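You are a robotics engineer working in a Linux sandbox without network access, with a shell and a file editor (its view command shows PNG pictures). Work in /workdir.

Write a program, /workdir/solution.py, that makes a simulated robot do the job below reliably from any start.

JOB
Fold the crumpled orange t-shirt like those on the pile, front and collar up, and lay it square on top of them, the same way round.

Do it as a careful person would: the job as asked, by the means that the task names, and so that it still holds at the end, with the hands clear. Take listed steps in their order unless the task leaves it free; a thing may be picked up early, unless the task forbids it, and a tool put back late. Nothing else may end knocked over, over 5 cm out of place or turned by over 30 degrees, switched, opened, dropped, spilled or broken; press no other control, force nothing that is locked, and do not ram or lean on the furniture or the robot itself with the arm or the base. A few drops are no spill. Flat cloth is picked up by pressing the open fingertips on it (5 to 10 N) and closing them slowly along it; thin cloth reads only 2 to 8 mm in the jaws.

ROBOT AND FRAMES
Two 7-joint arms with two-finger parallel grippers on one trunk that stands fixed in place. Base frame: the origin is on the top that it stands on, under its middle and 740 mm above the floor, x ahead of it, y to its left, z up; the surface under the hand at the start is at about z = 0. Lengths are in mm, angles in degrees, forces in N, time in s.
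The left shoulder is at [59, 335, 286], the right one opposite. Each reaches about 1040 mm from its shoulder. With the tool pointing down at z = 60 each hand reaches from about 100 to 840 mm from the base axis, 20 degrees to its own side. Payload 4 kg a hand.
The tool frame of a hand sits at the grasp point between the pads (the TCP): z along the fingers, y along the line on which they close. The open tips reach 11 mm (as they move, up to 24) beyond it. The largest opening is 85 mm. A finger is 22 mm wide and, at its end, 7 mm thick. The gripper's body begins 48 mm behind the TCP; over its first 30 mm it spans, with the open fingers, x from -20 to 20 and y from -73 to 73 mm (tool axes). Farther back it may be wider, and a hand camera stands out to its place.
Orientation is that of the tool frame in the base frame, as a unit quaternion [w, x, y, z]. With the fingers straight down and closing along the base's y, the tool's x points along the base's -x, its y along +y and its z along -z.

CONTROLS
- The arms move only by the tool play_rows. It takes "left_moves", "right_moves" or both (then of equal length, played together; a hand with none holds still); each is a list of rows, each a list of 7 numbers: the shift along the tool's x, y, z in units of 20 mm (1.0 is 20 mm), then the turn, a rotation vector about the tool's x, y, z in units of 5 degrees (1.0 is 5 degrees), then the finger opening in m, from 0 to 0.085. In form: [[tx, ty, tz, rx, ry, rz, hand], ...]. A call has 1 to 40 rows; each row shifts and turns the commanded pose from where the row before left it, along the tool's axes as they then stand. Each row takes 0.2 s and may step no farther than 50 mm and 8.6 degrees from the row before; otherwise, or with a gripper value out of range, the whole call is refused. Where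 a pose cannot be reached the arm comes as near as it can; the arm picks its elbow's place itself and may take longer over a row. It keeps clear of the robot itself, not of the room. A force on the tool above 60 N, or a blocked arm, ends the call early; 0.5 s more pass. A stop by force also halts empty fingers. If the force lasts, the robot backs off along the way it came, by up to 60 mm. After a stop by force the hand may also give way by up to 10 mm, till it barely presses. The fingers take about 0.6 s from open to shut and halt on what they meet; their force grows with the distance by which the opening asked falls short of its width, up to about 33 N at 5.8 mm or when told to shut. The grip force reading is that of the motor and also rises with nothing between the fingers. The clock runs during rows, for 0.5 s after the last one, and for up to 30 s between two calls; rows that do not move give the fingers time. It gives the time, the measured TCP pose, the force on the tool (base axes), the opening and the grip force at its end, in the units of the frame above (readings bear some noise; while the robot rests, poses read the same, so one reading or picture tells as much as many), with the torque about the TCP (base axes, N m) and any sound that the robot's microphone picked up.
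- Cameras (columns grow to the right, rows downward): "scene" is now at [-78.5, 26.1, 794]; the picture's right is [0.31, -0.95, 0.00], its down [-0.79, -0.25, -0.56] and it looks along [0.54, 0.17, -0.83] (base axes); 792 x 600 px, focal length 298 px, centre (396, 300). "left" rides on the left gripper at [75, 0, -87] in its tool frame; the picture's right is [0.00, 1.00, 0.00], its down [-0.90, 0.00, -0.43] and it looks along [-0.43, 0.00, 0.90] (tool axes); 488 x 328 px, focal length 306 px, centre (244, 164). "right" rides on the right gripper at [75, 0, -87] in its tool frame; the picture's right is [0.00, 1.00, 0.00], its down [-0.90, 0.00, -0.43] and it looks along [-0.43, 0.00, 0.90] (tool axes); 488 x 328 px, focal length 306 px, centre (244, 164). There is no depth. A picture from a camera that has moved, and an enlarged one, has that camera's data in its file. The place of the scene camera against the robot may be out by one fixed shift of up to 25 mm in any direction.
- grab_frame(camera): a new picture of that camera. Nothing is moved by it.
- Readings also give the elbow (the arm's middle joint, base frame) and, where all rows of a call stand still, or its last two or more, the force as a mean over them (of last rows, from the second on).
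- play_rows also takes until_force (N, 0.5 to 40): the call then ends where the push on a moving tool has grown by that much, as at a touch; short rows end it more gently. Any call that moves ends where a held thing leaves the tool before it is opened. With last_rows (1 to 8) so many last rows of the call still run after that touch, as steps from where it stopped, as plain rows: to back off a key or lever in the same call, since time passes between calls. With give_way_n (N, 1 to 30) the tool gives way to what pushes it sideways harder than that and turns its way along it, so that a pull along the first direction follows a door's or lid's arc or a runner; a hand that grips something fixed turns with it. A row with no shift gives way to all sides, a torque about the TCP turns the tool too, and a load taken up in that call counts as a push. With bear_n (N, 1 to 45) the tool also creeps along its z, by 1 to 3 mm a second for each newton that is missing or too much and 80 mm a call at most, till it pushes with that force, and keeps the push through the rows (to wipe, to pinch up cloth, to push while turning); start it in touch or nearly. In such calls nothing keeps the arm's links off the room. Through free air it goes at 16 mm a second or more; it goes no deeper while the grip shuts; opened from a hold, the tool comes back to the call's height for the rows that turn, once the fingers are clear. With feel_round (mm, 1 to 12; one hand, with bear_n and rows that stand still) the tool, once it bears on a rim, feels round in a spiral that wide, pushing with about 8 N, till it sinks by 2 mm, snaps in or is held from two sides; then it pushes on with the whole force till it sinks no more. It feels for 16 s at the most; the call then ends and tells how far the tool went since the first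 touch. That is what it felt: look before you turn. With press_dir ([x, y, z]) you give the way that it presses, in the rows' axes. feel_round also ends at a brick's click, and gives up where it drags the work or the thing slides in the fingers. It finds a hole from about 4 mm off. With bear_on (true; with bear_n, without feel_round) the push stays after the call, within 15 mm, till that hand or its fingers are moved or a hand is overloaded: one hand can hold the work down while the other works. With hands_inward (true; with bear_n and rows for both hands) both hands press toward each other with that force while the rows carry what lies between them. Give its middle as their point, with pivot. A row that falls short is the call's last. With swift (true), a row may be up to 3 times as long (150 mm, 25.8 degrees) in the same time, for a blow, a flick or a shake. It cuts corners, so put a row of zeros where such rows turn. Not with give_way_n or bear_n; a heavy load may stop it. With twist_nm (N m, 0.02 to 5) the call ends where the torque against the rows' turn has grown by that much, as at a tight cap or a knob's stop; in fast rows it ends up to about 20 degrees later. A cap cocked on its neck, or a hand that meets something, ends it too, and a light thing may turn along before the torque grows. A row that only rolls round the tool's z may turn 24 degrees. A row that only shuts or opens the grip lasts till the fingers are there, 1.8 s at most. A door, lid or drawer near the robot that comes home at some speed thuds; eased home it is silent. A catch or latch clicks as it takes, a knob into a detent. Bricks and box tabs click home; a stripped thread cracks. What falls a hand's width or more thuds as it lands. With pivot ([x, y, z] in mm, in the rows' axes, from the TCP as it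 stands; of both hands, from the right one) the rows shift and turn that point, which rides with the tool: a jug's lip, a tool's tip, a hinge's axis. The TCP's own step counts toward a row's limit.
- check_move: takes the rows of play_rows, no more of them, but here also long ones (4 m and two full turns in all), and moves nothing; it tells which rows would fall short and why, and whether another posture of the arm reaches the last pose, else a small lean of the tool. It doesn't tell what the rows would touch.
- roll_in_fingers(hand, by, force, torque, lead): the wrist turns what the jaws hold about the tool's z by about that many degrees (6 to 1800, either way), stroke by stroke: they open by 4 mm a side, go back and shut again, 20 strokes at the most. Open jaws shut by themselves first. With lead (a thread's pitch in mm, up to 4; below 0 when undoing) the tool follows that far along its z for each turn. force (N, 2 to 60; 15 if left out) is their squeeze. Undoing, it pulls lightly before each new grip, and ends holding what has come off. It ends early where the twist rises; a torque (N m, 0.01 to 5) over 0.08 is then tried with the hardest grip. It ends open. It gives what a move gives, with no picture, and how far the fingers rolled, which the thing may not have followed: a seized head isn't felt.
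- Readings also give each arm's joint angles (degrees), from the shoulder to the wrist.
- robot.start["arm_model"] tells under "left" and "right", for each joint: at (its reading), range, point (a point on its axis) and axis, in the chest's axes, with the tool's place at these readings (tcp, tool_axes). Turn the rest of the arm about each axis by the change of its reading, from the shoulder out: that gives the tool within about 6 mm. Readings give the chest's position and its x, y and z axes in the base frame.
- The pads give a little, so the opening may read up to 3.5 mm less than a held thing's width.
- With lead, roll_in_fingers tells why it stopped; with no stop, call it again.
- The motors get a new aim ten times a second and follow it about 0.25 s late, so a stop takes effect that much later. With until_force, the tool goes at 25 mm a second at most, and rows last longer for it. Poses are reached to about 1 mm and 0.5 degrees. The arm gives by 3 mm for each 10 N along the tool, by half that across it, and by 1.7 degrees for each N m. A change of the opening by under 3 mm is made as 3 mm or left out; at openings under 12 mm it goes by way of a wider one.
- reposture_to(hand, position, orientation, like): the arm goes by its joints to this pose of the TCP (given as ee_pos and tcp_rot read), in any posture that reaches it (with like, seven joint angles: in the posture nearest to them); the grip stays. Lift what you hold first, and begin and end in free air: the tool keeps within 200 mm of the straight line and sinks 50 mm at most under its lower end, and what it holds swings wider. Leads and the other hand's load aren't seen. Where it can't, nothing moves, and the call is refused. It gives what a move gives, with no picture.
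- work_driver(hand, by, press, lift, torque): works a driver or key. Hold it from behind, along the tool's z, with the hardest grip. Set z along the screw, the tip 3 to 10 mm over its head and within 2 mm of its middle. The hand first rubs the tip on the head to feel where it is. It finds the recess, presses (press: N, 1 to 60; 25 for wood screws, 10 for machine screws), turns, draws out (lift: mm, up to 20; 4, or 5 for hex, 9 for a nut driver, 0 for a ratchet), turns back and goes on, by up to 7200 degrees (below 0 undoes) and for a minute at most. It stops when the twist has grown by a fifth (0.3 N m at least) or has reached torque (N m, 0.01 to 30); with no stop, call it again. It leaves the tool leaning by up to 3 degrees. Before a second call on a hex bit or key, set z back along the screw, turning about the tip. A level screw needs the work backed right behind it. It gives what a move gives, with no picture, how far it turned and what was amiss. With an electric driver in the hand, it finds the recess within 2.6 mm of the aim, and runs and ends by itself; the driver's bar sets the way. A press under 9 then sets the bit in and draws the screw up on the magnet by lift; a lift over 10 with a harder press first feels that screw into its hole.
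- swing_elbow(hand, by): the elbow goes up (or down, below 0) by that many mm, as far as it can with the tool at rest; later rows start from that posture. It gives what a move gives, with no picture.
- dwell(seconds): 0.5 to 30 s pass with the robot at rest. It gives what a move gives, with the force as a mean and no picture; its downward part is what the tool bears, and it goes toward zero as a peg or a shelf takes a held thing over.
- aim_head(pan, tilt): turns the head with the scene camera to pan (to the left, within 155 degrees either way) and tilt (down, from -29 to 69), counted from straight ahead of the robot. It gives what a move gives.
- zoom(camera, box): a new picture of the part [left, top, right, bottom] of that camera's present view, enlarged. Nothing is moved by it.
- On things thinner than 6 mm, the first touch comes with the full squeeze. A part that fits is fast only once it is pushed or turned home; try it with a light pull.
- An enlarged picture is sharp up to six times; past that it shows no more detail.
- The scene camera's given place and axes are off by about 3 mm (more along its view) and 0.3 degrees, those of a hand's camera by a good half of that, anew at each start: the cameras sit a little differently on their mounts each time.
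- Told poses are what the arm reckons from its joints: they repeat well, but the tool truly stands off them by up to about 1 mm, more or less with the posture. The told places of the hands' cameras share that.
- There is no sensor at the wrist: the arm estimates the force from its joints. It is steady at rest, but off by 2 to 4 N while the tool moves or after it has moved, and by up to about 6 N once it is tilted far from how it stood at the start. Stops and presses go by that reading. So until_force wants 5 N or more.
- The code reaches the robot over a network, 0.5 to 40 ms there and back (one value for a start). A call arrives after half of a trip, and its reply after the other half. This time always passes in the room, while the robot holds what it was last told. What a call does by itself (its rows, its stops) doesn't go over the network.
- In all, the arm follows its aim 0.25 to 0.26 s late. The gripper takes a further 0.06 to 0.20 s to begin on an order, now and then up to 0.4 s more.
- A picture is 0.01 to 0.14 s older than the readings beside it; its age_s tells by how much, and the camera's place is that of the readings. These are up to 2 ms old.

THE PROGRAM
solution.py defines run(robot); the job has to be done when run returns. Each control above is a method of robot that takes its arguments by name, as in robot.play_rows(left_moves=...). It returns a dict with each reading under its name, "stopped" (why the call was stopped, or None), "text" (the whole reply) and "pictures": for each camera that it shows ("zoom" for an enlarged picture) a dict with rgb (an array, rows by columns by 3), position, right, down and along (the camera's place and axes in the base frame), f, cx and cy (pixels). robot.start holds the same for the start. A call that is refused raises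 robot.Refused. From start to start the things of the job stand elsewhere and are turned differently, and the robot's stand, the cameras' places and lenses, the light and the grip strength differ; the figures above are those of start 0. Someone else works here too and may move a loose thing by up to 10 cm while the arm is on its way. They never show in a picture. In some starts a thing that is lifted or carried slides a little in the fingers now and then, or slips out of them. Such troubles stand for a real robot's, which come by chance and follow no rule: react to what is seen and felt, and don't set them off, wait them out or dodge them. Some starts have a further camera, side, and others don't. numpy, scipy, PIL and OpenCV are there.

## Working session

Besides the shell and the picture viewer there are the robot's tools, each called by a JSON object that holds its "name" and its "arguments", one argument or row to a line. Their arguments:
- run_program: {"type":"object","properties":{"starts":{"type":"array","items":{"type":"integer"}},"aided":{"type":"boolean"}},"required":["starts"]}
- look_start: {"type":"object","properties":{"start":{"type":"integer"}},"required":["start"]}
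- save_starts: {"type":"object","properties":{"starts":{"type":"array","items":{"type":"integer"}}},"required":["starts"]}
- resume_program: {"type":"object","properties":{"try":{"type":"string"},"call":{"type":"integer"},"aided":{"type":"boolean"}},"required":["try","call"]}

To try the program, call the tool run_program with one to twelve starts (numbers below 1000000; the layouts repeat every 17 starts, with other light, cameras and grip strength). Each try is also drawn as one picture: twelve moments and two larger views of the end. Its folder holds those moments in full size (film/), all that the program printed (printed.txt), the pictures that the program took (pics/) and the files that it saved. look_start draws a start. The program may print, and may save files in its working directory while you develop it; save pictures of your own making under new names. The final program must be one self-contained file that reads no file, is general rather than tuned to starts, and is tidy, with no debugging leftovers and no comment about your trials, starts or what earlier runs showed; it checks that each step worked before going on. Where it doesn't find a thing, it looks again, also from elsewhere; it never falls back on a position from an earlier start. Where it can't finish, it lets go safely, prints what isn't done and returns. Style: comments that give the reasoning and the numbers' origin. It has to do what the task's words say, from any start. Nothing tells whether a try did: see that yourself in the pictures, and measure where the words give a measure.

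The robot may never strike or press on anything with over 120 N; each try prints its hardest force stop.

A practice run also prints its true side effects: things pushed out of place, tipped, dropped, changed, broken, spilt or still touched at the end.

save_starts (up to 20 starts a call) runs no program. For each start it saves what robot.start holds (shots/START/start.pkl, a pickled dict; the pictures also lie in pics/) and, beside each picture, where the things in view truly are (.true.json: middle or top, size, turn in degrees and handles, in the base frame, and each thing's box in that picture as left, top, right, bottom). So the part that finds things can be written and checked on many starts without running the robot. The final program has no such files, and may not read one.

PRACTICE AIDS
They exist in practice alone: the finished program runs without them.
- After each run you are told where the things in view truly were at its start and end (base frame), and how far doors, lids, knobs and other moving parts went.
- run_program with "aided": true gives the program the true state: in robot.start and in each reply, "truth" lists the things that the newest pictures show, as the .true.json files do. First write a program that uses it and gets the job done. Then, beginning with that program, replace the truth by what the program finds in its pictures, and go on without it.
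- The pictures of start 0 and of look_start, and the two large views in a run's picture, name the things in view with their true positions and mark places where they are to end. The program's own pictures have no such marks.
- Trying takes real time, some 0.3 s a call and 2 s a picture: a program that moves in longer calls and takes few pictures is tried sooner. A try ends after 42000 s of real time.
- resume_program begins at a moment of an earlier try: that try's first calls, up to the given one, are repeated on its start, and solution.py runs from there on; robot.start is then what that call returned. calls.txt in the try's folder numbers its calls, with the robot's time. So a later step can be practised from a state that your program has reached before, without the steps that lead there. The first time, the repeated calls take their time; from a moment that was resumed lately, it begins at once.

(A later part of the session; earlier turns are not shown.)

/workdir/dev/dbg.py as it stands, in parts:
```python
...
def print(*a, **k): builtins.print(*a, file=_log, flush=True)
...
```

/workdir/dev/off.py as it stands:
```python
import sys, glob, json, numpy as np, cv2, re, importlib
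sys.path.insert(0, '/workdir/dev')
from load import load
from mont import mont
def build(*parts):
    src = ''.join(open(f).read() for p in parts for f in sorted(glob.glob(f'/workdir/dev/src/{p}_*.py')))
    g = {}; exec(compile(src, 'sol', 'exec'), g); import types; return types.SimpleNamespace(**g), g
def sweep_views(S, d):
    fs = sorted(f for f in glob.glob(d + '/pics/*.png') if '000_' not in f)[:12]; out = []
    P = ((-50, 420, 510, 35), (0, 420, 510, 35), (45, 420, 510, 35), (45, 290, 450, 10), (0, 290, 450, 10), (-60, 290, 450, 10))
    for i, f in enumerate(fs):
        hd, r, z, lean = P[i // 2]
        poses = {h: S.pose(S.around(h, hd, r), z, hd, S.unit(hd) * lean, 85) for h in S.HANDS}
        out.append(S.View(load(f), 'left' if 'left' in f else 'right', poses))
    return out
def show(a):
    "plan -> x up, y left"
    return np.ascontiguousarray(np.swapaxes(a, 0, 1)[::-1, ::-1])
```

```bash
cd /workdir/dev; cat src/c_robot.py src/d_view.py src/e_room.py
```

```text
# ------------------------------------------------------------------ motion
CLEAR = 95        # fingertip height for travel: above the pile, the heap and a low basket
OPEN = 85


def lookout(hand, angle, radius, z, lean):
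    """An open hand that points and looks away from its shoulder."""
    return pose(around(hand, angle, radius), z, angle, unit(angle) * lean, OPEN)


AT_REST = {hand: lookout(hand, 0, 390, 250, 0) for hand in HANDS}     # far from each other and from any joint's limit


class Arms:
    """Moves the two hands through poses and checks that they got there."""

    def __init__(self, robot):
        self.robot, self.walls, self.pose = robot, [], {}
        self.reading = robot.start
        for hand in HANDS:
            opening = self.reading[hand + '_opening']
            self.pose[hand] = pose((0, 0), 0, 0, opening=min(opening, OPEN) if opening > 15 else 0)
        self.take(robot.start)

    def measured(self, hand):
        w, x, y, z = self.reading[hand + '_tcp_rot']
        return np.array(self.reading[hand + '_ee_pos'], float), Rotation.from_quat([x, y, z, w]).as_matrix()

    def take(self, reply):
        """Note a reply; the poses then are the measured ones."""
        self.reading = reply
        for hand in HANDS:
            tcp, axes = self.measured(hand)
            x, z, opening = axes[:, 0], axes[:, 2], self.pose[hand][6]
            level = x + x[2] / (1 - z[2]) * (z - [0, 0, 1])
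            tip = tcp + tip_length(opening) * z
            camera = heading(hand, tip) + wrap(bearing(level) - heading(hand, tip))
            tilt = unit(bearing(z)) * np.degrees(np.arccos(min(-z[2], 1)))
            self.pose[hand] = pose(tip[:2], tip[2], camera, tilt, opening)

    def play(self, tracks, **options):
        """Play poses, one to a row."""
        for first in range(0, len(next(iter(tracks.values()))), 40):
            moves = {}
            for hand, track in tracks.items():
                track = np.array(track[first:first + 40])
                tcp, axes = (np.concatenate([[now], rest]) for now, rest in zip(self.measured(hand), tool_frame(track)))
                back = np.swapaxes(axes[:-1], 1, 2)
                shift = (back @ np.diff(tcp, axis=0)[..., None])[..., 0]
                turn = Rotation.from_matrix(back @ axes[1:]).as_rotvec(degrees=True)
                moves[hand + '_moves'] = np.c_[shift / 20, turn / 5, np.clip(track[:, 6], 0, OPEN) / 1000].tolist()
                self.pose[hand] = track[-1]
            aims = dict(self.pose)
            try:
                self.take(self.robot.play_rows(**moves, **options))
            except self.robot.Refused as refusal:
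                self.take(self.reading)
                raise Trouble(f'a move was refused: {refusal}')
            if options:
                return bool(self.reading['stopped'])
            if self.reading['stopped'] or any(length(aims[h][:3] - self.pose[h][:3]) > 15 for h in tracks):
                raise Trouble(f"a move ended early: {self.reading['stopped'] or 'a hand fell short'}")

    def plan(self, ways, step, exact=False):
        """Rows through the given poses, and their worst strain."""
        count = len(next(iter(ways.values())))
        tracks = {h: np.array([self.pose[h], *ways.get(h, [self.pose[h]] * count)]) for h in HANDS}
        for hand, track in tracks.items():
            # The camera's bearing is counted from the arm's heading, so that the
            # wrist never rolls through its stop.
            course = np.unwrap(heading(hand, track), period=360)
            track[:, 3] = course + wrap(track[:, 3] - course)
        tracks, strain = relieved(paced(tracks, 45, 12), self.walls, [h for h in HANDS if h not in ways], exact)
        return {h: track[1:] for h, track in paced(tracks, step).items() if h in ways}, strain

    def move(self, ways, step=46, **options):
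        """Go through poses; the openings change evenly on the way."""
        tracks, strain = self.plan(ways, step)
        if strain > 2 * LIMIT:
            raise Trouble('the arms cannot follow a move')
        return self.play(tracks, **options)

    def swing(self, hand, goal, pull=0):
        """A way for an empty hand: up and round its own shoulder, drawn in by the share `pull` on the way."""
        start = changed(self.pose[hand], z=max(self.pose[hand][2], CLEAR - 5))
        share = np.linspace(0, 1, 7)
        course = np.array([heading(hand, p) for p in (start, goal)])
        radius = np.array([length(p[:2] - SHOULDER[hand][:2]) for p in (start, goal)])
        way = np.linspace(start, goal, 7)
        angle = np.interp(share, (0, 1), course)
        way[:, :2] = around(hand, angle, np.interp(share, (0, 1), radius) * (1 - pull * np.sin(np.pi * share)))
        way[:, 3] = angle + np.interp(share, (0, 1), wrap([start[3], goal[3]] - course))
        way[:, 2] += 250 * max(pull, 0) * np.sin(np.pi * share)
        return list(way)

    def travel(self, goals, detour=True):
        """Bring empty hands to poses, if need be one after the other or by a detour."""
        self.level_elbows(self.pose, AT_REST)
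        best = None
        for pull, first in [(p, f) for f in (None, *goals) for p in (0, .25, -.2)]:
            ways = {h: self.swing(h, goal, pull) for h, goal in goals.items()}
            if first:
                ways = {h: way + way[-1:] * 7 if h == first else way[:1] * 7 + way for h, way in ways.items()}
            tracks, strain = self.plan(ways, 46, exact=True)
            if best is None or strain < best[1] - 1:
                best = tracks, strain
            if strain < LIMIT / 2:
                break
        if best[1] > LIMIT and detour:
            self.travel(AT_REST, False)
            return self.travel(goals, False)
        if best[1] > 2 * LIMIT:
            raise Trouble('no free way for the hands')
        count = len(next(iter(best[0].values())))
        for rows in np.array_split(np.arange(count), count // 18 + 1):
            self.play({h: track[rows] for h, track in best[0].items()})
            self.level_elbows(self.pose)

    def straighten(self, hand, goal):
        """Go to a pose by the joints, ending with the arm in its upright plane."""
        tcp, axes = tool_frame(changed(goal, opening=self.pose[hand][6]))
        x, y, z, w = Rotation.from_matrix(axes).as_quat()
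        try:
            self.take(self.robot.reposture_to(hand=hand, position=tcp.tolist(), orientation=np.array([w, x, y, z]).tolist(),
                                              like=joint_angles(hand, goal).tolist()))
        except self.robot.Refused as refusal:
            raise Trouble(f'an arm could not be straightened: {refusal}')

    def level_elbows(self, *places):
        """An elbow lags whenever its hand swings round, and the lags would add up.

        It is brought back into its plane at the first of these places where that works.
        """
        for place, hand in ((place, hand) for place in places for hand in HANDS):
            off = length(self.reading[hand + '_elbow'] - posture(hand, self.pose[hand])[0][ELBOW])
            if off > 40 or abs(self.reading[hand + '_joint angles'][2]) > 35:
                with suppress(Trouble):            # too near the other arm: it is done at the next stop
                    self.straighten(hand, place[hand])

    def holds(self, hand):
        """Shut and empty, the jaws read 0; the thinnest tuft of cloth keeps them 0.3 mm apart."""
        return self.reading[hand + '_opening'] > .15


# ------------------------------------------------------------------- views
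# All seeing is done with the hand cameras, whose places are known best.  Their
# pictures are mapped onto a plan of the table: row = y, column = x.
CELL, PLAN_ORIGIN, PLAN_SIZE = 2., np.array([-600., -1200]), (900, 1200)
# Picture axes in the tool frame: right, down, along.
CAMERA_AXES = np.array([[0, 1, 0], [-.9017, 0, -.4323], [-.4323, 0, .9017]])
FIELD = np.array([.77, .51])       # slopes of the picture's edges, less a small margin


def cells_to_mm(cells):
    return PLAN_ORIGIN + CELL * np.asarray(cells, float)


def look_up(plan, xy):
    """Values of a plan at points; those outside it get the value at its rim."""
    column, row = np.moveaxis(np.clip(np.rint((xy - PLAN_ORIGIN) / CELL), 0, np.array(PLAN_SIZE) - 1).astype(int), -1, 0)
    return plan[row, column]


def filled(polygon):
    plan = np.zeros(PLAN_SIZE[::-1], np.uint8)
    return cv2.fillPoly(plan, [np.rint((polygon - PLAN_ORIGIN) / CELL).astype(np.int32)], 1) > 0


def distance_to(mask):
    return CELL * np.minimum(cv2.distanceTransform((~mask).astype(np.uint8), cv2.DIST_L2, 5), 1000)


def opened(mask, width):
    """A mask without its parts that are narrower than this."""
    return cv2.morphologyEx(mask.astype(np.uint8), cv2.MORPH_OPEN, np.ones([int(width / CELL) | 1] * 2)) > 0


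def outlines(mask, least):
    """Outer outlines of the patches of at least this area, largest first."""
    found = cv2.findContours(mask.astype(np.uint8), cv2.RETR_EXTERNAL, cv2.CHAIN_APPROX_NONE)[0]
    found = sorted(found, key=cv2.contourArea, reverse=True)
    return [cells_to_mm(c[:, 0]) for c in found if cv2.contourArea(c) * CELL ** 2 >= least]


def area(outline):
    return cv2.contourArea(outline.astype(np.float32))


def covering(hand, poses):
    """Centres and radii of balls that cover an arm; the first seven are its upper arm."""
    balls = posture(hand, poses)[0]
    chain = np.concatenate([np.broadcast_to(SHOULDER[hand], balls[..., :1, :].shape), balls[..., :9, :]], -2)
    _, y, z = tool_axes(poses)
    links = [chain[..., i // 2, :] / 2 + chain[..., (i + 1) // 2, :] / 2 for i in range(19)]
    fingers = [poses[..., :3] - back * z + side * (poses[..., 6:] / 2 + 5) * y for back in (8, 30, 52) for side in (-1, 1)]
    return np.concatenate([np.stack(links + fingers, -2), balls[..., 9:FINGERS, :]], -2), np.array([62] * 19 + [18] * 6 + [38] * 4)


def blocked(eye, rays, centres, radii):
    """Which lines of sight meet a ball."""
    centres = centres - eye[..., None, :]
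    grazing = np.sqrt(np.maximum(dot(centres, centres) - radii ** 2, 0))
    return (rays / length(rays)[..., None] @ np.swapaxes(centres, -1, -2) > grazing[..., None, :]).any(-1)


def unhidden(hand, poses, eye, axes, rays):
    """Which lines of sight of a hand's camera miss its fingers, its arm and the robot's posts."""
    slopes = rays @ np.swapaxes(axes, -1, -2)
    across, down = np.moveaxis(slopes[..., :2] / np.maximum(slopes[..., 2:], 1e-3), -1, 0)
    # The fingers rise from the lower edge of the picture; their tips are 125 mm from the lens.
    opening = poses[..., 6:]
    beside = abs(across) - opening / 2 / 125 + .01
    hidden = (down > .125 - (OPEN - opening) / 1200) & (beside > 0) & (beside < .08 + down)
    posts = np.array([(x, y, z, radius + 12) for x, y, radius, top in POSTS for z in range(0, top, 35)], float)
    centres, radii = covering(hand, poses)
    return ~(hidden | blocked(eye, rays, posts[:, :3], posts[:, 3]) | blocked(eye, rays, centres[..., :7, :], radii[:7]))


def sights(hand, poses, points):
    """The camera's place at these poses, its rays to the points, and which of them it shows."""
    tcp, tool = tool_frame(poses)
    eye, axes = tcp + tool @ CAMERA_AT, CAMERA_AXES @ np.swapaxes(tool, -1, -2)
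    rays = points - eye[..., None, :]
    slopes = rays @ np.swapaxes(axes, -1, -2)
    return eye, rays, (abs(slopes[..., :2]) < FIELD * slopes[..., 2:]).all(-1) & unhidden(hand, poses, eye, axes, rays)


def vantages(hand, centre):
    """Poses all over the hand's reach from which its camera looks at a point of the table."""
    turn, radius, z, roll = grid((-75, -45, -22, 0, 22, 45, 75), range(200, 701, 70), range(250, 571, 80), range(-135, 136, 45)).T
    course = np.clip(heading(hand, centre) + turn, *{'left': (-70, 115), 'right': (-115, 70)}[hand])    # in front of the posts
    poses = np.c_[around(hand, course, radius), z, course + roll, np.zeros((len(z), 2)), np.full(len(z), OPEN)]
    for _ in range(3):
        tcp, tool = tool_frame(poses)
        eye = tcp + tool @ CAMERA_AT
        away = centre - eye[:, :2]
        # The camera looks 26 degrees toward the fingers; the free part of its picture is 5 degrees above that.
        poses[:, 4:6] = unit(bearing(away)) * np.degrees(np.arctan2(length(away), eye[:, 2]))[:, None] + 21 * unit(poses[:, 3])
    return poses[length(poses[:, 4:6]) < 62]


class View:
    """A picture of a hand camera, without the parts that show the robot itself."""

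    def __init__(self, picture, hand, poses):
        self.eye, self.focal = np.array(picture['position'], float), picture['f']
        self.axes = np.array([picture[k] for k in ('right', 'down', 'along')], float)
        # Pixel indices name pixel centres, half a pixel in from the picture's own coordinates.
        self.centre = np.array([picture['cx'], picture['cy']]) - .5
        self.colour = cv2.GaussianBlur(picture['rgb'].astype(np.float32), (0, 0), .8) + 1
        height, width = self.colour.shape[:2]
        rays = at(grid(range(2, width, 4), range(2, height, 4)) - self.centre, self.focal) @ self.axes
        clear = (unhidden(hand, poses[hand], self.eye, self.axes, rays)
                 & ~blocked(self.eye, rays, *covering(OTHER[hand], poses[OTHER[hand]])))
        clear = clear.reshape(len(range(2, width, 4)), -1).T
        self.valid = cv2.resize(clear.astype(np.float32), (width, height)) > .9
        red, green, blue = np.moveaxis(self.colour, -1, 0)
        # Ratios of the channels hold in light and shade, but not from one light or camera to the next.  The
        # cloth has 27 to 45 % as much blue as red and the table 2.2 times that, so the limit is set between them.
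        warm = self.valid & (red > 25) & (green > .42 * red) & (green < .9 * red)
        sure = (blue / red)[warm & (blue < .48 * red)]
        self.orange = warm & (blue < red * (min(1.45 * np.median(sure), .61) if len(sure) > 600 else .48))

    def plan(self, image, height=0):
        """An image of this view on the plan, taken to lie at that height; 0 where it is not seen."""
        steps = np.stack([(CELL, 0, 0), (0, CELL, 0), at(PLAN_ORIGIN, height) - self.eye], 1)
        lens = np.array([[self.focal, 0, self.centre[0]], [0, self.focal, self.centre[1]], [0, 0, 1]])
        return cv2.warpPerspective(image.astype(np.float32), lens @ self.axes @ steps, PLAN_SIZE,
                                   flags=cv2.INTER_LINEAR | cv2.WARP_INVERSE_MAP)

    def sample(self, image, points):
        """Values of an image at points in the room, and whether the view shows these."""
        slopes = (points - self.eye) @ self.axes.T
        where = (self.centre + self.focal * slopes[:, :2] / np.maximum(slopes[:, 2:], 1)).astype(np.float32)[None]
        values, shown = (cv2.remap(i.astype(np.float32), where, None, cv2.INTER_LINEAR)[0] for i in (image, self.valid))
        return values, shown > .99

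    def ground(self):
        """The point of the table's plane behind each pixel."""
        rays = at(np.moveaxis(np.indices(self.valid.shape)[::-1], 0, -1) - self.centre, self.focal) @ self.axes
        return self.eye[:2] - rays[..., :2] * self.eye[2] / np.minimum(rays[..., 2:], -1)

    def shirt(self):
        """The orange cloth with its print and the blur round its edge."""
        return ndimage.maximum_filter(ndimage.binary_fill_holes(self.orange), 19)

    def seen(self, height=0):
        return self.plan(self.valid, height) > .99


# -------------------------------------------------------------------- room

def blend(views, image_of, height=0):
    """Mean of an image over the views on the plan, and where any of them sees."""
    total, count = 0, 0
    for view in views:
        seen = view.seen(height)
        total, count = total + (view.plan(image_of(view), height).T * seen.T).T, count + seen
    return (total.T / np.maximum(count, 1).T).T, count > 0


def find_table(views):
    """The table's four edges as (outward normal, offset), and those of them that are walls.

    An edge lies in the table's plane, so it falls on the same line in all views,
    and it is darker on its outer side: the floor, or the shadow in the seam to a
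    wall.  Beyond a seam it gets bright again, and that tells the walls.
    """
    slope, count = 0, 0
    for view in views:
        shade = cv2.GaussianBlur(view.plan(np.log(view.colour.sum(-1))), (0, 0), 1.5)
        seen = cv2.erode(view.seen().astype(np.uint8), np.ones((11, 11)))
        slope, count = slope + np.stack(np.gradient(shade)[::-1], -1) * seen[..., None], count + seen
    darker = -slope / np.maximum(count, 1)[..., None] / CELL
    rows, columns = np.nonzero(length(darker) > .008)       # 0.8 % a mm: above stains and soft shadows
    points, normals = cells_to_mm(np.c_[columns, rows]), bearing(darker[rows, columns])
    feet = np.array(POSTS, float)[:3, :2]

    def line(angle):
        offsets = points[abs(wrap(normals - angle)) < 12] @ unit(angle)
        votes, bins = np.histogram(offsets, np.arange((feet @ unit(angle)).max() + 35, 1500, 4))
        votes = np.convolve(votes, (1, 2, 1), 'same')
        return votes.max(), bins[votes.argmax()] + 2

    turn = max(np.arange(0, 90, .5), key=lambda a: sum(line(a + side)[0] for side in (0, 90, 180, 270)))
    edges = [(unit(turn + side), line(turn + side)[1]) for side in (0, 90, 180, 270)]
    corners = np.array([n * d + m * e for (n, d), (m, e) in zip(edges, edges[1:] + edges[:1])])
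    light, seen = blend(views, lambda view: view.colour.sum(-1))
    walls = []
    for (normal, offset), a, b in zip(edges, np.roll(corners, 1, 0), corners):
        spots = np.linspace(a, b, 60)[:, None] + np.array([4, 8, 12, 60])[:, None] * normal
        values = look_up(light, spots)[look_up(seen, spots).all(1)]
        if len(values) > 10 and np.median(values[:, :3].min(1) / values[:, 3]) < .85:
            walls.append((normal, offset + 8))
    return corners, walls


def rectangle(outline, near):
    """Frame at the centre of the least rectangle round an outline, turned least from `near`; its size."""
    centre, _, angle = cv2.minAreaRect(outline.astype(np.float32))
    frame = np.array([*centre, near + wrap(angle - near, 90)])
    return frame, np.ptp(to_local(frame, outline), axis=0)


class Pile:
    """The folded shirts: a frame at their middle with y toward the collar, their size and height."""

    def __init__(self, frame, size, top):
        self.frame, self.size, self.top = frame, size, top
        self.body = size - (4, 12)       # what to fold to: folds spread a little, and the collar's points stand out

    def local(self, margin=0):
        half = self.size / 2 + margin
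        return box(half[0], -half[1], half[1])

    def outline(self, margin=0):
        return to_world(self.frame, self.local(margin))


class Room:
    """The table, its walls, and what stands on it apart from the orange shirt."""

    def __init__(self, views):
        self.corners, self.walls = find_table(views)
        self.top = filled(self.corners)
        self.to_edge = distance_to(~self.top) - distance_to(self.top)
        # What the survey could not see counts as taken, except right round the robot's own posts.
        self.things = np.zeros_like(self.top)
        posts = np.any([filled(box(105, -105, 105) + (x, y)) for x, y, _, _ in POSTS[:3]], 0)
        self.blind = opened(self.top & ~np.any([view.seen() for view in views], 0) & ~posts, 50)
        self.note(views)

    def tint(self, view):
        """Colour of each pixel as against the bare table's, whatever the light and the camera's cast."""
        tint = np.log(view.colour[..., ::2] / view.colour[..., 1:2])
        on_table = look_up(self.top, view.ground()) & view.valid & ~view.orange
        if on_table.sum() < 2000:
            return np.zeros_like(tint)
        light = view.colour.sum(-1)
        return tint - np.median(tint[on_table & (light >= np.median(light[on_table]))], 0)

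    def foreign(self, views, height):
        """Where the views show something that is not the table, and where the shirt does not hide that.

        The table's own tint varies by 0.05; a pale blue basket differs from it by 0.2.
        """
        other = blend(views, lambda view: (length(self.tint(view)) > .13) & ~view.shirt(), height)[0]
        shown = blend(views, lambda view: ~view.shirt(), height)[0]
        return opened((other > shown / 2) & (shown > .3) & (self.to_edge > 12), 14), shown > .3

    def note(self, views):
        """Bring the plan of the things up to date where these views see."""
        foreign, shown = self.foreign(views, 20)
        self.things = opened(np.where(shown, foreign, self.things), 14)
        self.outlines = [cv2.convexHull(o.astype(np.float32))[:, 0].astype(float) for o in outlines(self.things, 2500)]
        self.to_things = distance_to(np.any([self.blind] + [filled(o) for o in self.outlines], 0))

    def cramp(self, cloth):
        """How tight it is for cloth to lie at these points."""
        to_posts = np.min([length(cloth - (x, y)) - radius for x, y, radius, _ in POSTS[:3]], 0)
        return (excess(look_up(self.to_edge, cloth).min(-1), 45, -5) + excess(to_posts.min(-1), 45, 5)
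                + excess(look_up(self.to_things, cloth).min(-1), 70, 15))

    def pile_outline(self):
        """The thing whose size is most like that of a shirt folded in thirds and in half."""
        misfits = [abs(np.log(np.sort(rectangle(o, 0)[1]) / (.58 * 2 * HEM, NECK[1] / 2))).max() for o in self.outlines]
        return self.outlines[np.argmin(misfits)] if misfits and min(misfits) < .25 else None

    def measure_pile(self, view, near, top):
        """The top shirt of the pile, from a view that shows all four sides; None if it does not."""
        tint = view.plan(self.tint(view), top - 6)        # its rounded rim lies a little below its top
        seen = view.seen(top - 6)
        known = filled(near) & seen & (length(tint) > .13)
        if known.sum() * CELL ** 2 < 5000:
            return None
        colour = np.median(tint[known], 0)
        same = opened(seen & (length(tint - colour) < length(colour) / 2) & (self.to_edge > 0), 6)
        found = [o for o in outlines(same, 15000) if length(o.mean(0) - near.mean(0)) < 200]
        if not found or np.mean(look_up(distance_to(~seen), found[0]) < 6) > .15:       # a whole side is 22 %
            return None
        frame, size = rectangle(found[0], 0)
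        if size[0] > size[1]:
            frame, size = rectangle(found[0], frame[2] + 90)
        # A print sits on the chest, and that lies toward the fold, away from the collar.
        printed = (distance_to(~filled(found[0])) > 8) & ~same
        if printed.sum() * CELL ** 2 < 300:
            return None
        if to_local(frame, cells_to_mm(np.argwhere(printed)[:, ::-1])).mean(0)[1] > 0:
            frame[2] = wrap(frame[2] + 180)
        return Pile(frame, size + 10, top)                # the rim's last 5 mm are lost in its shadow
```

```bash
cd /workdir/dev; cp -r src src_024; cat dbg.py; cat zooms.py sum2.sh; python3 zooms.py 024 "0" 4
```

```text
# ---- dev only
import builtins, time, pickle, zlib, base64, inspect
_log = open('log.txt', 'w'); _t0 = time.time(); _c = [time.process_time(), 0]
def print(*a, **k): builtins.print(*a, file=_log, flush=True)
np.set_printoptions(precision=0, suppress=True, linewidth=200)
class Spy:
    def __init__(s, r): s.r = r; s.start = r.start; s.Refused = r.Refused; s.last = {}
    def __getattr__(s, n):
        def f(**k):
            cpu = time.process_time() - _c[0]
            try: r = getattr(s.r, n)(**k); _c[1] += 1
            except s.Refused as e: _c[1] += 1; print('REFUSED', n, k.get('hand'), str(e)[:300]); raise
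            if n in ('grab_frame', 'zoom'):
                T = r.get('truth', []) or []
                t = [t for t in T if t['name'] == 'small t-shirt']
                print(f"#{_c[1]} pic {k['camera']} cpu{cpu:.1f}", *([] if not t else ['own', np.array(t[0]['own_corners'], int).tolist(), 'neck', t[0]['neck'], 'open', t[0]['lies_open'], 'top', t[0]['top_z'], 'corners', np.array(t[0]['corners'], int).tolist()]))
                for t in T:
                    key = t['name'] + str(t['centre'][2] > 20)
                    if t['name'] != 'small t-shirt' and (key not in s.last or length(np.subtract(s.last[key], t['centre'])) > 2):
                        s.last[key] = t['centre']; print('   thing', {a: b for a, b in t.items() if a != 'box'})
            elif 't' in r:
                rows = len(k.get('left_moves') or k.get('right_moves') or [])
                who = [x.function for x in inspect.stack(0)[1:6] if x.function not in ('play', 'move', 'travel', '<lambda>')][0]
                print(f"#{_c[1]} [{time.time()-_t0:.0f}s t={r['t']} cpu{cpu:.1f}] {who}{rows} {(r['stopped'] or '')[:120]}", ' | '.join(
                    f"{[round(x) for x in r[h+'_ee_pos']]} F{[round(x) for x in r[h+'_contact_force']]} o{r[h+'_opening']} g{round(r[h+'_finger_force'])} q{[round(x) for x in r.get(h+'_joint angles',[])]}" for h in HANDS).replace(', ', ','))
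            _c[0] = time.process_time()
            return r
        return f
def _dump(job):
    R = job.room
    d = dict(job={k: v for k, v in vars(job).items() if k not in ('hands', 'room', 'pile', 'layout')}, pile=vars(job.pile), pose=job.hands.arms.pose,
             layout={k: v for k, v in vars(job.layout).items() if k not in ('room', 'pile')}, room={k: getattr(R, k) for k in ('corners', 'walls', 'things', 'blind')})
    open(f'state_{_c[1]}.txt', 'w').write(base64.b64encode(zlib.compress(pickle.dumps(d))).decode())
def _restore(job, text):
    d = pickle.loads(zlib.decompress(base64.b64decode(text))); vars(job).update(d['job'])
    R = job.room = job.hands.room = object.__new__(Room); vars(R).update(d['room']); R.top = filled(R.corners); R.to_edge = distance_to(~R.top) - distance_to(R.top)
    R.outlines = [cv2.convexHull(o.astype(np.float32))[:, 0].astype(float) for o in outlines(R.things, 2500)]
    R.to_things = distance_to(np.any([R.blind] + [filled(o) for o in R.outlines], 0)); job.hands.arms.walls = R.walls
    d['pile'].pop('body', 0); job.pile = Pile(**d['pile']); L = job.layout = object.__new__(Layout); vars(L).update(d['layout'], room=R, pile=job.pile)
_step = Job.step
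CAP = 600
class Capped(Exception): pass
def _logged_step(job):
    if job.hands.arms.reading['t'] - _T0[0] > CAP: raise Capped
    if not job.layout: job.survey()
    _dump(job); print(f'== step after call {_c[1]}', 'things', [(o.mean(0), round(area(o) / 100)) for o in job.room.outlines], job.done[-3:]); return _step(job)
Job.step = _logged_step
_survey = Job.survey; _T0 = [0]
def _logged_survey(job):
    if 'STATE' in globals(): _c[1] = STATE_CALL; _T0[0] = job.hands.arms.reading['t']; return _restore(job, STATE)
    _survey(job); print('pile', vars(job.pile))
Job.survey = _logged_survey
_layout = Layout.__init__
def _logged_layout(L, *a):
    _layout(L, *a); print('layout', {k: v for k, v in vars(L).items() if k not in ('room', 'pile')})
Layout.__init__ = _logged_layout
_do = Job.do
def _logged_do(self, name, shirt, options, shape, *a, **k):
    print(f"-- do ['{name}'] t={self.hands.arms.reading['t']} rating", round(min(rate(self.room, o)[0] for o, _ in options), 1))
    r = _do(self, name, shirt, options, shape, *a, **k)
    if not r: print('   (too hard)')
    return r
Job.do = _logged_do
def _tell(cls, name):
    f = getattr(cls, name)
    def g(self, *a, **k):
        r = f(self, *a, **k); print('  ', name, vars(r) if isinstance(r, Pile) else np.round(r, 1) if isinstance(r, float) else [np.round(x) for x in r] if isinstance(r, tuple) else r, *(['print'] if getattr(self, 'shows_print', 0) else [])); return r
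    g.__wrapped__ = f; setattr(cls, name, g)
for _n in ('hem', 'fit', 'squared'): _tell(Shirt, _n)
_tell(Layout, 'handy'); _tell(Job, 'neat'); _tell(Job, 'find_pile'); _tell(Hands, 'height_at'); _tell(Job, 'restore_pile')
_aim = Hands.aim
def _logged_aim(self, hand, grip, shirt):
    g = _aim(self, hand, grip, shirt); print('   aim', hand, g, 'moved', round(dot(g[:2] - grip[:2], inward_of(grip)[0]))); return g
Hands.aim = _logged_aim
_find = Hands.find_shirt
def _logged_find(self, points, height):
    n = _c[1]; s = _find(self, points, height)
    open(f'shirt_{_c[1]}.txt', 'w').write(' '.join(f'{x:.0f}' for x in s.outline[::2].ravel()))
    if height > 10:
        fr = s.squared.__wrapped__(s, 0)[0]; print('   print area', len(s.print) * 4, 'at', to_local(fr, s.print).mean(0) if len(s.print) else '', 'views', len(s.views))
        for h in HANDS:
            v = self.view(h); sl = (at(s.outline, height) - v.eye) @ v.axes.T; uv = v.centre + v.focal * sl[:, :2] / sl[:, 2:]
            b = np.clip(np.r_[uv.min(0) - 25, uv.max(0) + 25], 0, (488, 328, 488, 328))
            if b[2] - b[0] > 40 and b[3] - b[1] > 40: self.robot.zoom(camera=h, box=[int(x) for x in b])
    return s
Hands.find_shirt = _logged_find
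_run = run
def run(robot):
    try: _run(Spy(robot))
    except Capped: print('capped')
    except Exception:
        import traceback; print(traceback.format_exc()); raise
"""zooms.py run 'k k ...' n [cols]: the last n enlarged pictures of tries"""
from off import *
ims = []; n = int(sys.argv[3])
for k in sys.argv[2].split():
    for f in sorted(glob.glob(f'/workdir/runs/{sys.argv[1]}_start{k}/pics/*zoom*.png'))[-n:]:
        im = cv2.imread(f).astype(float); im = np.clip(im * 215 / np.percentile(im, 98), 0, 255).astype('u1'); s = 480 / max(im.shape[:2]); im = cv2.resize(im, None, fx=s, fy=s, interpolation=cv2.INTER_AREA)
        out = np.zeros((480, 480, 3), 'u1'); out[:im.shape[0], :im.shape[1]] = im[:480, :480]; cv2.putText(out, k + ' ' + f.split('/')[-1], (4, 470), 0, .5, (0, 255, 255), 1); ims.append(out)
mont(ims, 'm.png', int(sys.argv[4]) if len(sys.argv) > 4 else 4, 480, 480)
#!/bin/bash
# one line per try: the steps done
for d in /workdir/runs/$1_start*; do echo -n "${d##*/}: "; grep -E "^-- do|too hard|Trying|Not done|capped|neat|Traceback|While|while" $d/log.txt | sed -E "s/^-- do \['([a-z]*)'\] t=([0-9]*).* rating ([0-9.]*)/\1(\3)/; s/ *\(too hard\)/X/; s/Trying again: (.{0,40}).*/[\1]/; s/^ *//" | tr '\n' ' '; echo; done
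```

View /workdir/dev/m.png

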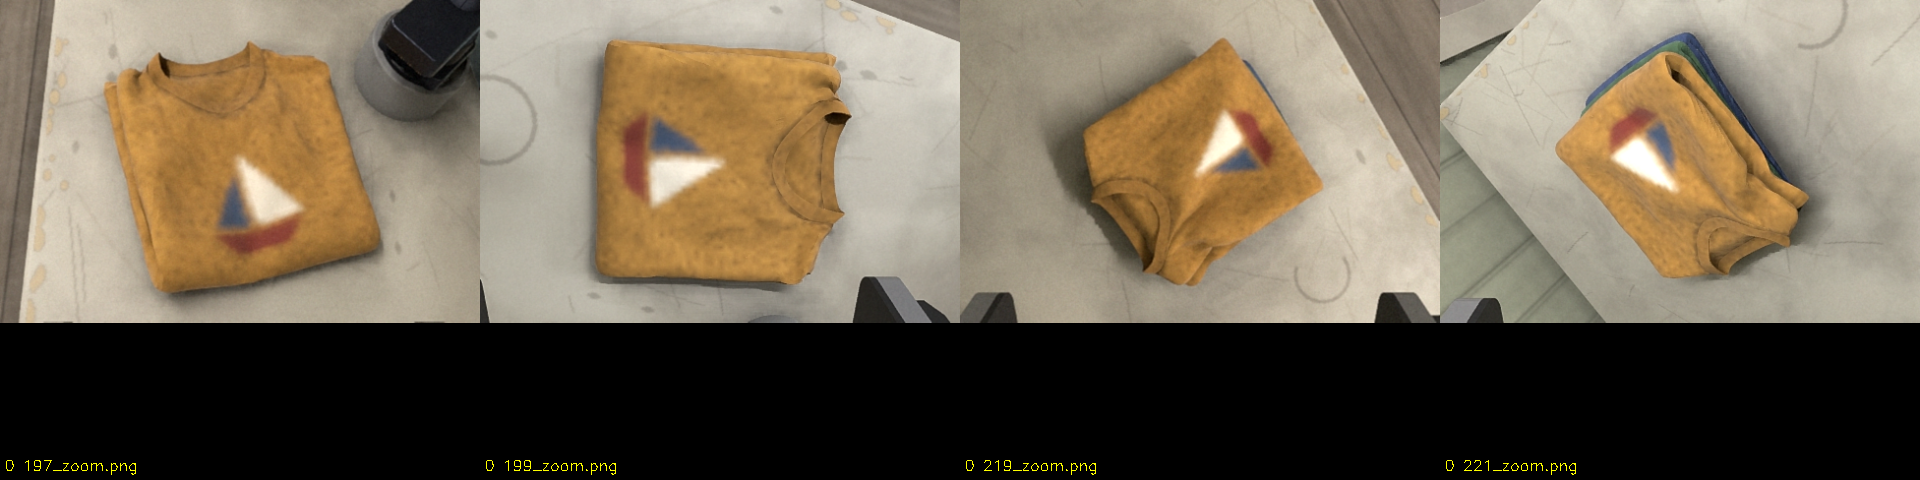

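```bash
cd /workdir/runs/024_start0; ls . pics film; grep -vE "^#[0-9]+ \[" log.txt | cut -c1-400 | tail -50
```

```text
.:
calls.txt
film
film.png
log.txt
pics
printed.txt
shirt_145.txt
shirt_159.txt
shirt_180.txt
solution.py
state_140.txt
state_155.txt
state_176.txt

film:
00_0s.png
01_23s.png
02_47s.png
03_73s.png
04_95s.png
05_120s.png
06_148s.png
07_193s.png
08_228s.png
09_272s.png
10_336s.png
11_398s.png

pics:
175_right.json
175_right.png
176_left.json
176_left.png
178_right.json
178_right.png
182_left.json
182_left.png
183_right.json
183_right.png
195_right.json
195_right.png
196_left.json
196_left.png
197_zoom.json
197_zoom.png
198_right.json
198_right.png
199_zoom.json
199_zoom.png
201_left.json
201_left.png
204_left.json
204_left.png
205_right.json
205_right.png
217_left.json
217_left.png
218_left.json
218_left.png
219_zoom.json
219_zoom.png
220_right.json
220_right.png
221_zoom.json
221_zoom.png
== step after call 140 things [(array([687., 488.]), 421), (array([-217.,  123.]), 319)] ['side', 'side', 'tow']
#142 pic right cpu0.0 own [[205, -109, 5], [129, -70, 10], [381, 181, 22], [310, 207, 14]] neck [401.0, 262.0, 2.0] open 0.56 top 41.0 corners [[321, 297, 9], [93, -44, 12], [254, -145, 8], [467, 205, 11]]
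#143 pic left cpu0.1 own [[205, -109, 5], [129, -70, 10], [381, 181, 22], [310, 207, 14]] neck [401.0, 262.0, 2.0] open 0.56 top 41.0 corners [[321, 297, 9], [93, -44, 12], [254, -145, 8], [467, 205, 11]]
#145 pic right cpu0.0 own [[205, -109, 5], [129, -70, 10], [381, 181, 22], [310, 207, 14]] neck [401.0, 262.0, 2.0] open 0.56 top 41.0 corners [[321, 297, 9], [93, -44, 12], [254, -145, 8], [467, 205, 11]]
   squared [array([284.,  82., -33.]), array([191., 426.]), np.float64(10.0)]
-- do ['half'] t=308.9 rating 5.1
#149 pic left cpu0.0 own [[205, -109, 5], [129, -70, 10], [381, 181, 22], [310, 207, 14]] neck [401.0, 262.0, 2.0] open 0.56 top 41.0 corners [[321, 297, 9], [93, -44, 12], [254, -145, 8], [467, 205, 11]]
   thing {'name': 'folded small t-shirt', 'centre': [655.0, 484.0, 31.0], 'size': [189.0, 229.0, 21.0], 'yaw': 46.0, 'tilt': 0, 'foot_top_z': [21.0, 42.0]}
   thing {'name': 'folded small t-shirt', 'centre': [661.0, 489.0, 10.0], 'size': [189.0, 229.0, 21.0], 'yaw': 44.0, 'tilt': 0, 'foot_top_z': [-2.0, 22.0]}
   aim left [307. 258.   2. 147.  -9.  -0.  60.] moved -2
#150 pic right cpu0.0 own [[205, -109, 5], [129, -70, 10], [381, 181, 22], [310, 207, 14]] neck [401.0, 262.0, 2.0] open 0.56 top 41.0 corners [[321, 297, 9], [93, -44, 12], [254, -145, 8], [467, 205, 11]]
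   aim right [431. 196.   2. -33.  -9.  -0.  60.] moved -11
== step after call 155 things [(array([687., 488.]), 421), (array([-209.,  121.]), 322)] ['side', 'tow', 'half']
#159 pic right cpu0.0 own [[187, -137, 3], [111, -100, 6], [141, -52, 8], [151, -28, 17]] neck [147.0, -140.0, 2.0] open 0.29 top 40.0 corners [[168, 92, 11], [68, -61, 20], [231, -180, 3], [331, -10, 27]]
   print area 2716 at [ 3. 41.] views 1
#160 pic left cpu0.1 own [[187, -137, 3], [111, -100, 6], [141, -52, 8], [151, -28, 17]] neck [147.0, -140.0, 2.0] open 0.29 top 40.0 corners [[168, 92, 11], [68, -61, 20], [231, -180, 3], [331, -10, 27]]
#161 pic left cpu0.0 own [[187, -137, 3], [111, -100, 6], [141, -52, 8], [151, -28, 17]] neck [147.0, -140.0, 2.0] open 0.29 top 40.0 corners [[168, 92, 11], [68, -61, 20], [231, -180, 3], [331, -10, 27]]
#162 pic right cpu0.0 own [[187, -137, 3], [111, -100, 6], [141, -52, 8], [151, -28, 17]] neck [147.0, -140.0, 2.0] open 0.29 top 40.0 corners [[168, 92, 11], [68, -61, 20], [231, -180, 3], [331, -10, 27]]
#163 pic right cpu0.0 own [[187, -137, 3], [111, -100, 6], [141, -52, 8], [151, -28, 17]] neck [147.0, -140.0, 2.0] open 0.29 top 40.0 corners [[168, 92, 11], [68, -61, 20], [231, -180, 3], [331, -10, 27]]
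   squared [array([196., -44., -32.]), array([199., 207.]), np.float64(13.0)] print
#165 pic left cpu0.0 own [[187, -137, 3], [111, -100, 6], [141, -52, 8], [151, -28, 17]] neck [147.0, -140.0, 2.0] open 0.29 top 40.0 corners [[168, 92, 11], [68, -61, 20], [231, -180, 3], [331, -10, 27]]
   find_pile {'frame': array([654., 487.,  48.]), 'size': array([188., 228.]), 'top': np.float64(41.60038399692802), 'body': array([184., 216.])}
-- do ['stack'] t=359.1 rating 8.7
#168 pic left cpu0.0 own [[187, -137, 3], [111, -100, 6], [141, -52, 8], [151, -28, 17]] neck [147.0, -140.0, 2.0] open 0.29 top 40.0 corners [[168, 92, 11], [68, -61, 20], [231, -180, 3], [331, -10, 27]]
   thing {'name': 'shallow wash basket', 'centre': [-211.0, 83.0, 28.0], 'size': [240.0, 260.0, 55.0], 'yaw': 53.0, 'tilt': 0, 'foot_top_z': [0.0, 55.0]}
   aim left [ 99. -39.   4. 328.  -5.  14.  60.] moved 7
#169 pic right cpu0.0 own [[187, -137, 3], [111, -100, 6], [141, -52, 8], [151, -28, 17]] neck [147.0, -140.0, 2.0] open 0.29 top 40.0 corners [[168, 92, 11], [68, -61, 20], [231, -180, 3], [331, -10, 27]]
   aim right [ 227. -125.    4.  328.  -14.   19.   60.] moved 2
== step after call 176 things [(array([648., 500.]), 396), (array([-204.,  118.]), 328)] ['tow', 'half', 'stack']
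#180 pic left cpu0.0 own [[561, 512, 49], [617, 576, 51], [661, 536, 50], [677, 515, 59]] neck [566.0, 547.0, 43.0] open 0.28 top 80.0 corners [[653, 614, 55], [524, 460, 40], [666, 351, 70], [796, 495, 57]]
   print area 2804 at [39. -5.] views 1
#181 pic left cpu0.1 own [[561, 512, 49], [617, 576, 51], [661, 536, 50], [677, 515, 59]] neck [566.0, 547.0, 43.0] open 0.28 top 80.0 corners [[653, 614, 55], [524, 460, 40], [666, 351, 70], [796, 495, 57]]
#182 pic left cpu0.0 own [[561, 512, 49], [617, 576, 51], [661, 536, 50], [677, 515, 59]] neck [566.0, 547.0, 43.0] open 0.28 top 80.0 corners [[653, 614, 55], [524, 460, 40], [666, 351, 70], [796, 495, 57]]
#183 pic right cpu0.0 own [[561, 512, 49], [617, 576, 51], [661, 536, 50], [677, 515, 59]] neck [566.0, 547.0, 43.0] open 0.28 top 80.0 corners [[653, 614, 55], [524, 460, 40], [666, 351, 70], [796, 495, 57]]
#184 pic right cpu0.0 own [[561, 512, 49], [617, 576, 51], [661, 536, 50], [677, 515, 59]] neck [566.0, 547.0, 43.0] open 0.28 top 80.0 corners [[653, 614, 55], [524, 460, 40], [666, 351, 70], [796, 495, 57]]
   squared [array([653., 488.,  50.]), array([193., 210.]), np.float64(9.0)] print
   neat True
   restore_pile True
```

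```bash
cd /workdir/dev; python3 - <<'E'
import cv2,numpy as np
ims=[cv2.imread(f'/workdir/runs/024_start0/pics/{n}_zoom.png') for n in (199,219,221)]
print([i.shape for i in ims])
ims=[cv2.resize(i,(660,int(660*i.shape[0]/i.shape[1]))) for i in ims]
h=max(i.shape[0] for i in ims)
cv2.imwrite('m.png',np.hstack([np.pad(i,((0,h-i.shape[0]),(0,0),(0,0))) for i in ims]))
E
grep -E "^#(16[4-9]|17[0-9]) \[" ../runs/024_start0/log.txt | cut -c1-330
```

```text
[(328, 488, 3), (328, 488, 3), (328, 488, 3)]
#164 [1676s t=359.1 cpu0.0] look_at12  [590,470,421] F[1,0,-3] o85.3 g0 q[-12,30,27,50,-32,100,105] | [418,167,499] F[-1,1,0] o85.3 g0 q[65,17,-1,64,26,66,-106]
#166 [1680s t=362.2 cpu0.5] approach10  [354,123,331] F[0,2,-1] o73.1 g0 q[50,10,20,92,-5,83,24] | [265,-78,372] F[1,0,0] o73.1 g0 q[38,6,6,92,-20,92,-64]
#167 [1682s t=365.5 cpu0.0] approach10  [80,-75,121] F[0,2,-3] o60.8 g0 q[89,36,8,96,-10,63,-44] | [216,-159,118] F[-1,0,0] o60.5 g0 q[24,16,9,141,-41,39,-12]
#170 [1692s t=367.0 cpu0.0] pinch4  [84,-69,26] F[-2,3,4] o61.2 g1 q[88,45,7,101,-11,50,-42] | [214,-156,26] F[0,-1,7] o60.8 g1 q[1,40,-23,145,-59,10,8]
#171 [1727s t=369.2 cpu0.0] pinch6  [101,-47,31] F[-2,-2,5] o13.3 g4 q[86,43,7,105,-10,48,-40] | [232,-133,31] F[-4,-2,12] o13.7 g1 q[8,37,-18,141,-56,15,2]
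#172 [1828s t=374.7 cpu0.0] pinch1  [102,-46,31] F[0,-1,7] o7.9 g19 q[86,43,7,105,-10,48,-40] | [232,-132,31] F[-1,-1,11] o7.6 g15 q[7,37,-18,141,-57,15,2]
#173 [1877s t=378.5 cpu0.0] lead12  [151,40,248] F[2,2,-1] o7.2 g16 q[71,8,5,110,-7,68,-31] | [288,-48,245] F[-2,-1,1] o4.7 g33 q[43,14,13,108,-27,68,-49]
#174 [1942s t=383.1 cpu0.0] carry20  [789,475,283] F[0,1,-2] o7.2 g16 q[-17,53,6,33,-22,78,146] | [675,347,275] F[0,2,-1] o4.7 g33 q[56,60,28,39,-35,34,-120]
#175 [1987s t=386.2 cpu0.0] lead13  [668,592,88] F[0,1,-1] o7.2 g16 q[-27,59,8,53,-22,70,151] | [552,458,84] F[1,1,1] o4.7 g33 q[66,76,28,34,-35,27,-128]
#176 [2002s t=388.1 cpu0.0] release7  [650,610,155] F[1,1,-2] o54.0 g0 q[-29,54,7,49,-20,77,151] | [532,479,150] F[0,2,0] o54.4 g0 q[67,74,33,26,-33,38,-136]
#177 [2006s t=392.6 cpu0.0] look_at16  [586,470,500] F[0,2,-2] o85.3 g0 q[10,18,41,58,-17,84,10] | [461,226,418] F[0,0,2] o85.3 g0 q[76,39,43,43,-18,79,-128]
#178 [2008s t=395.1 cpu0.0] straighten0  [586,469,500] F[1,1,-1] o85.3 g0 q[-15,16,1,57,0,82,0] | [461,226,418] F[0,0,2] o85.3 g0 q[76,39,43,43,-18,79,-128]
#179 [2010s t=397.7 cpu0.0] straighten0  [586,469,499] F[0,1,-1] o85.3 g0 q[-14,16,1,57,0,82,0] | [462,226,418] F[0,-1,-1] o85.3 g0 q[60,36,2,41,12,78,-140]
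```

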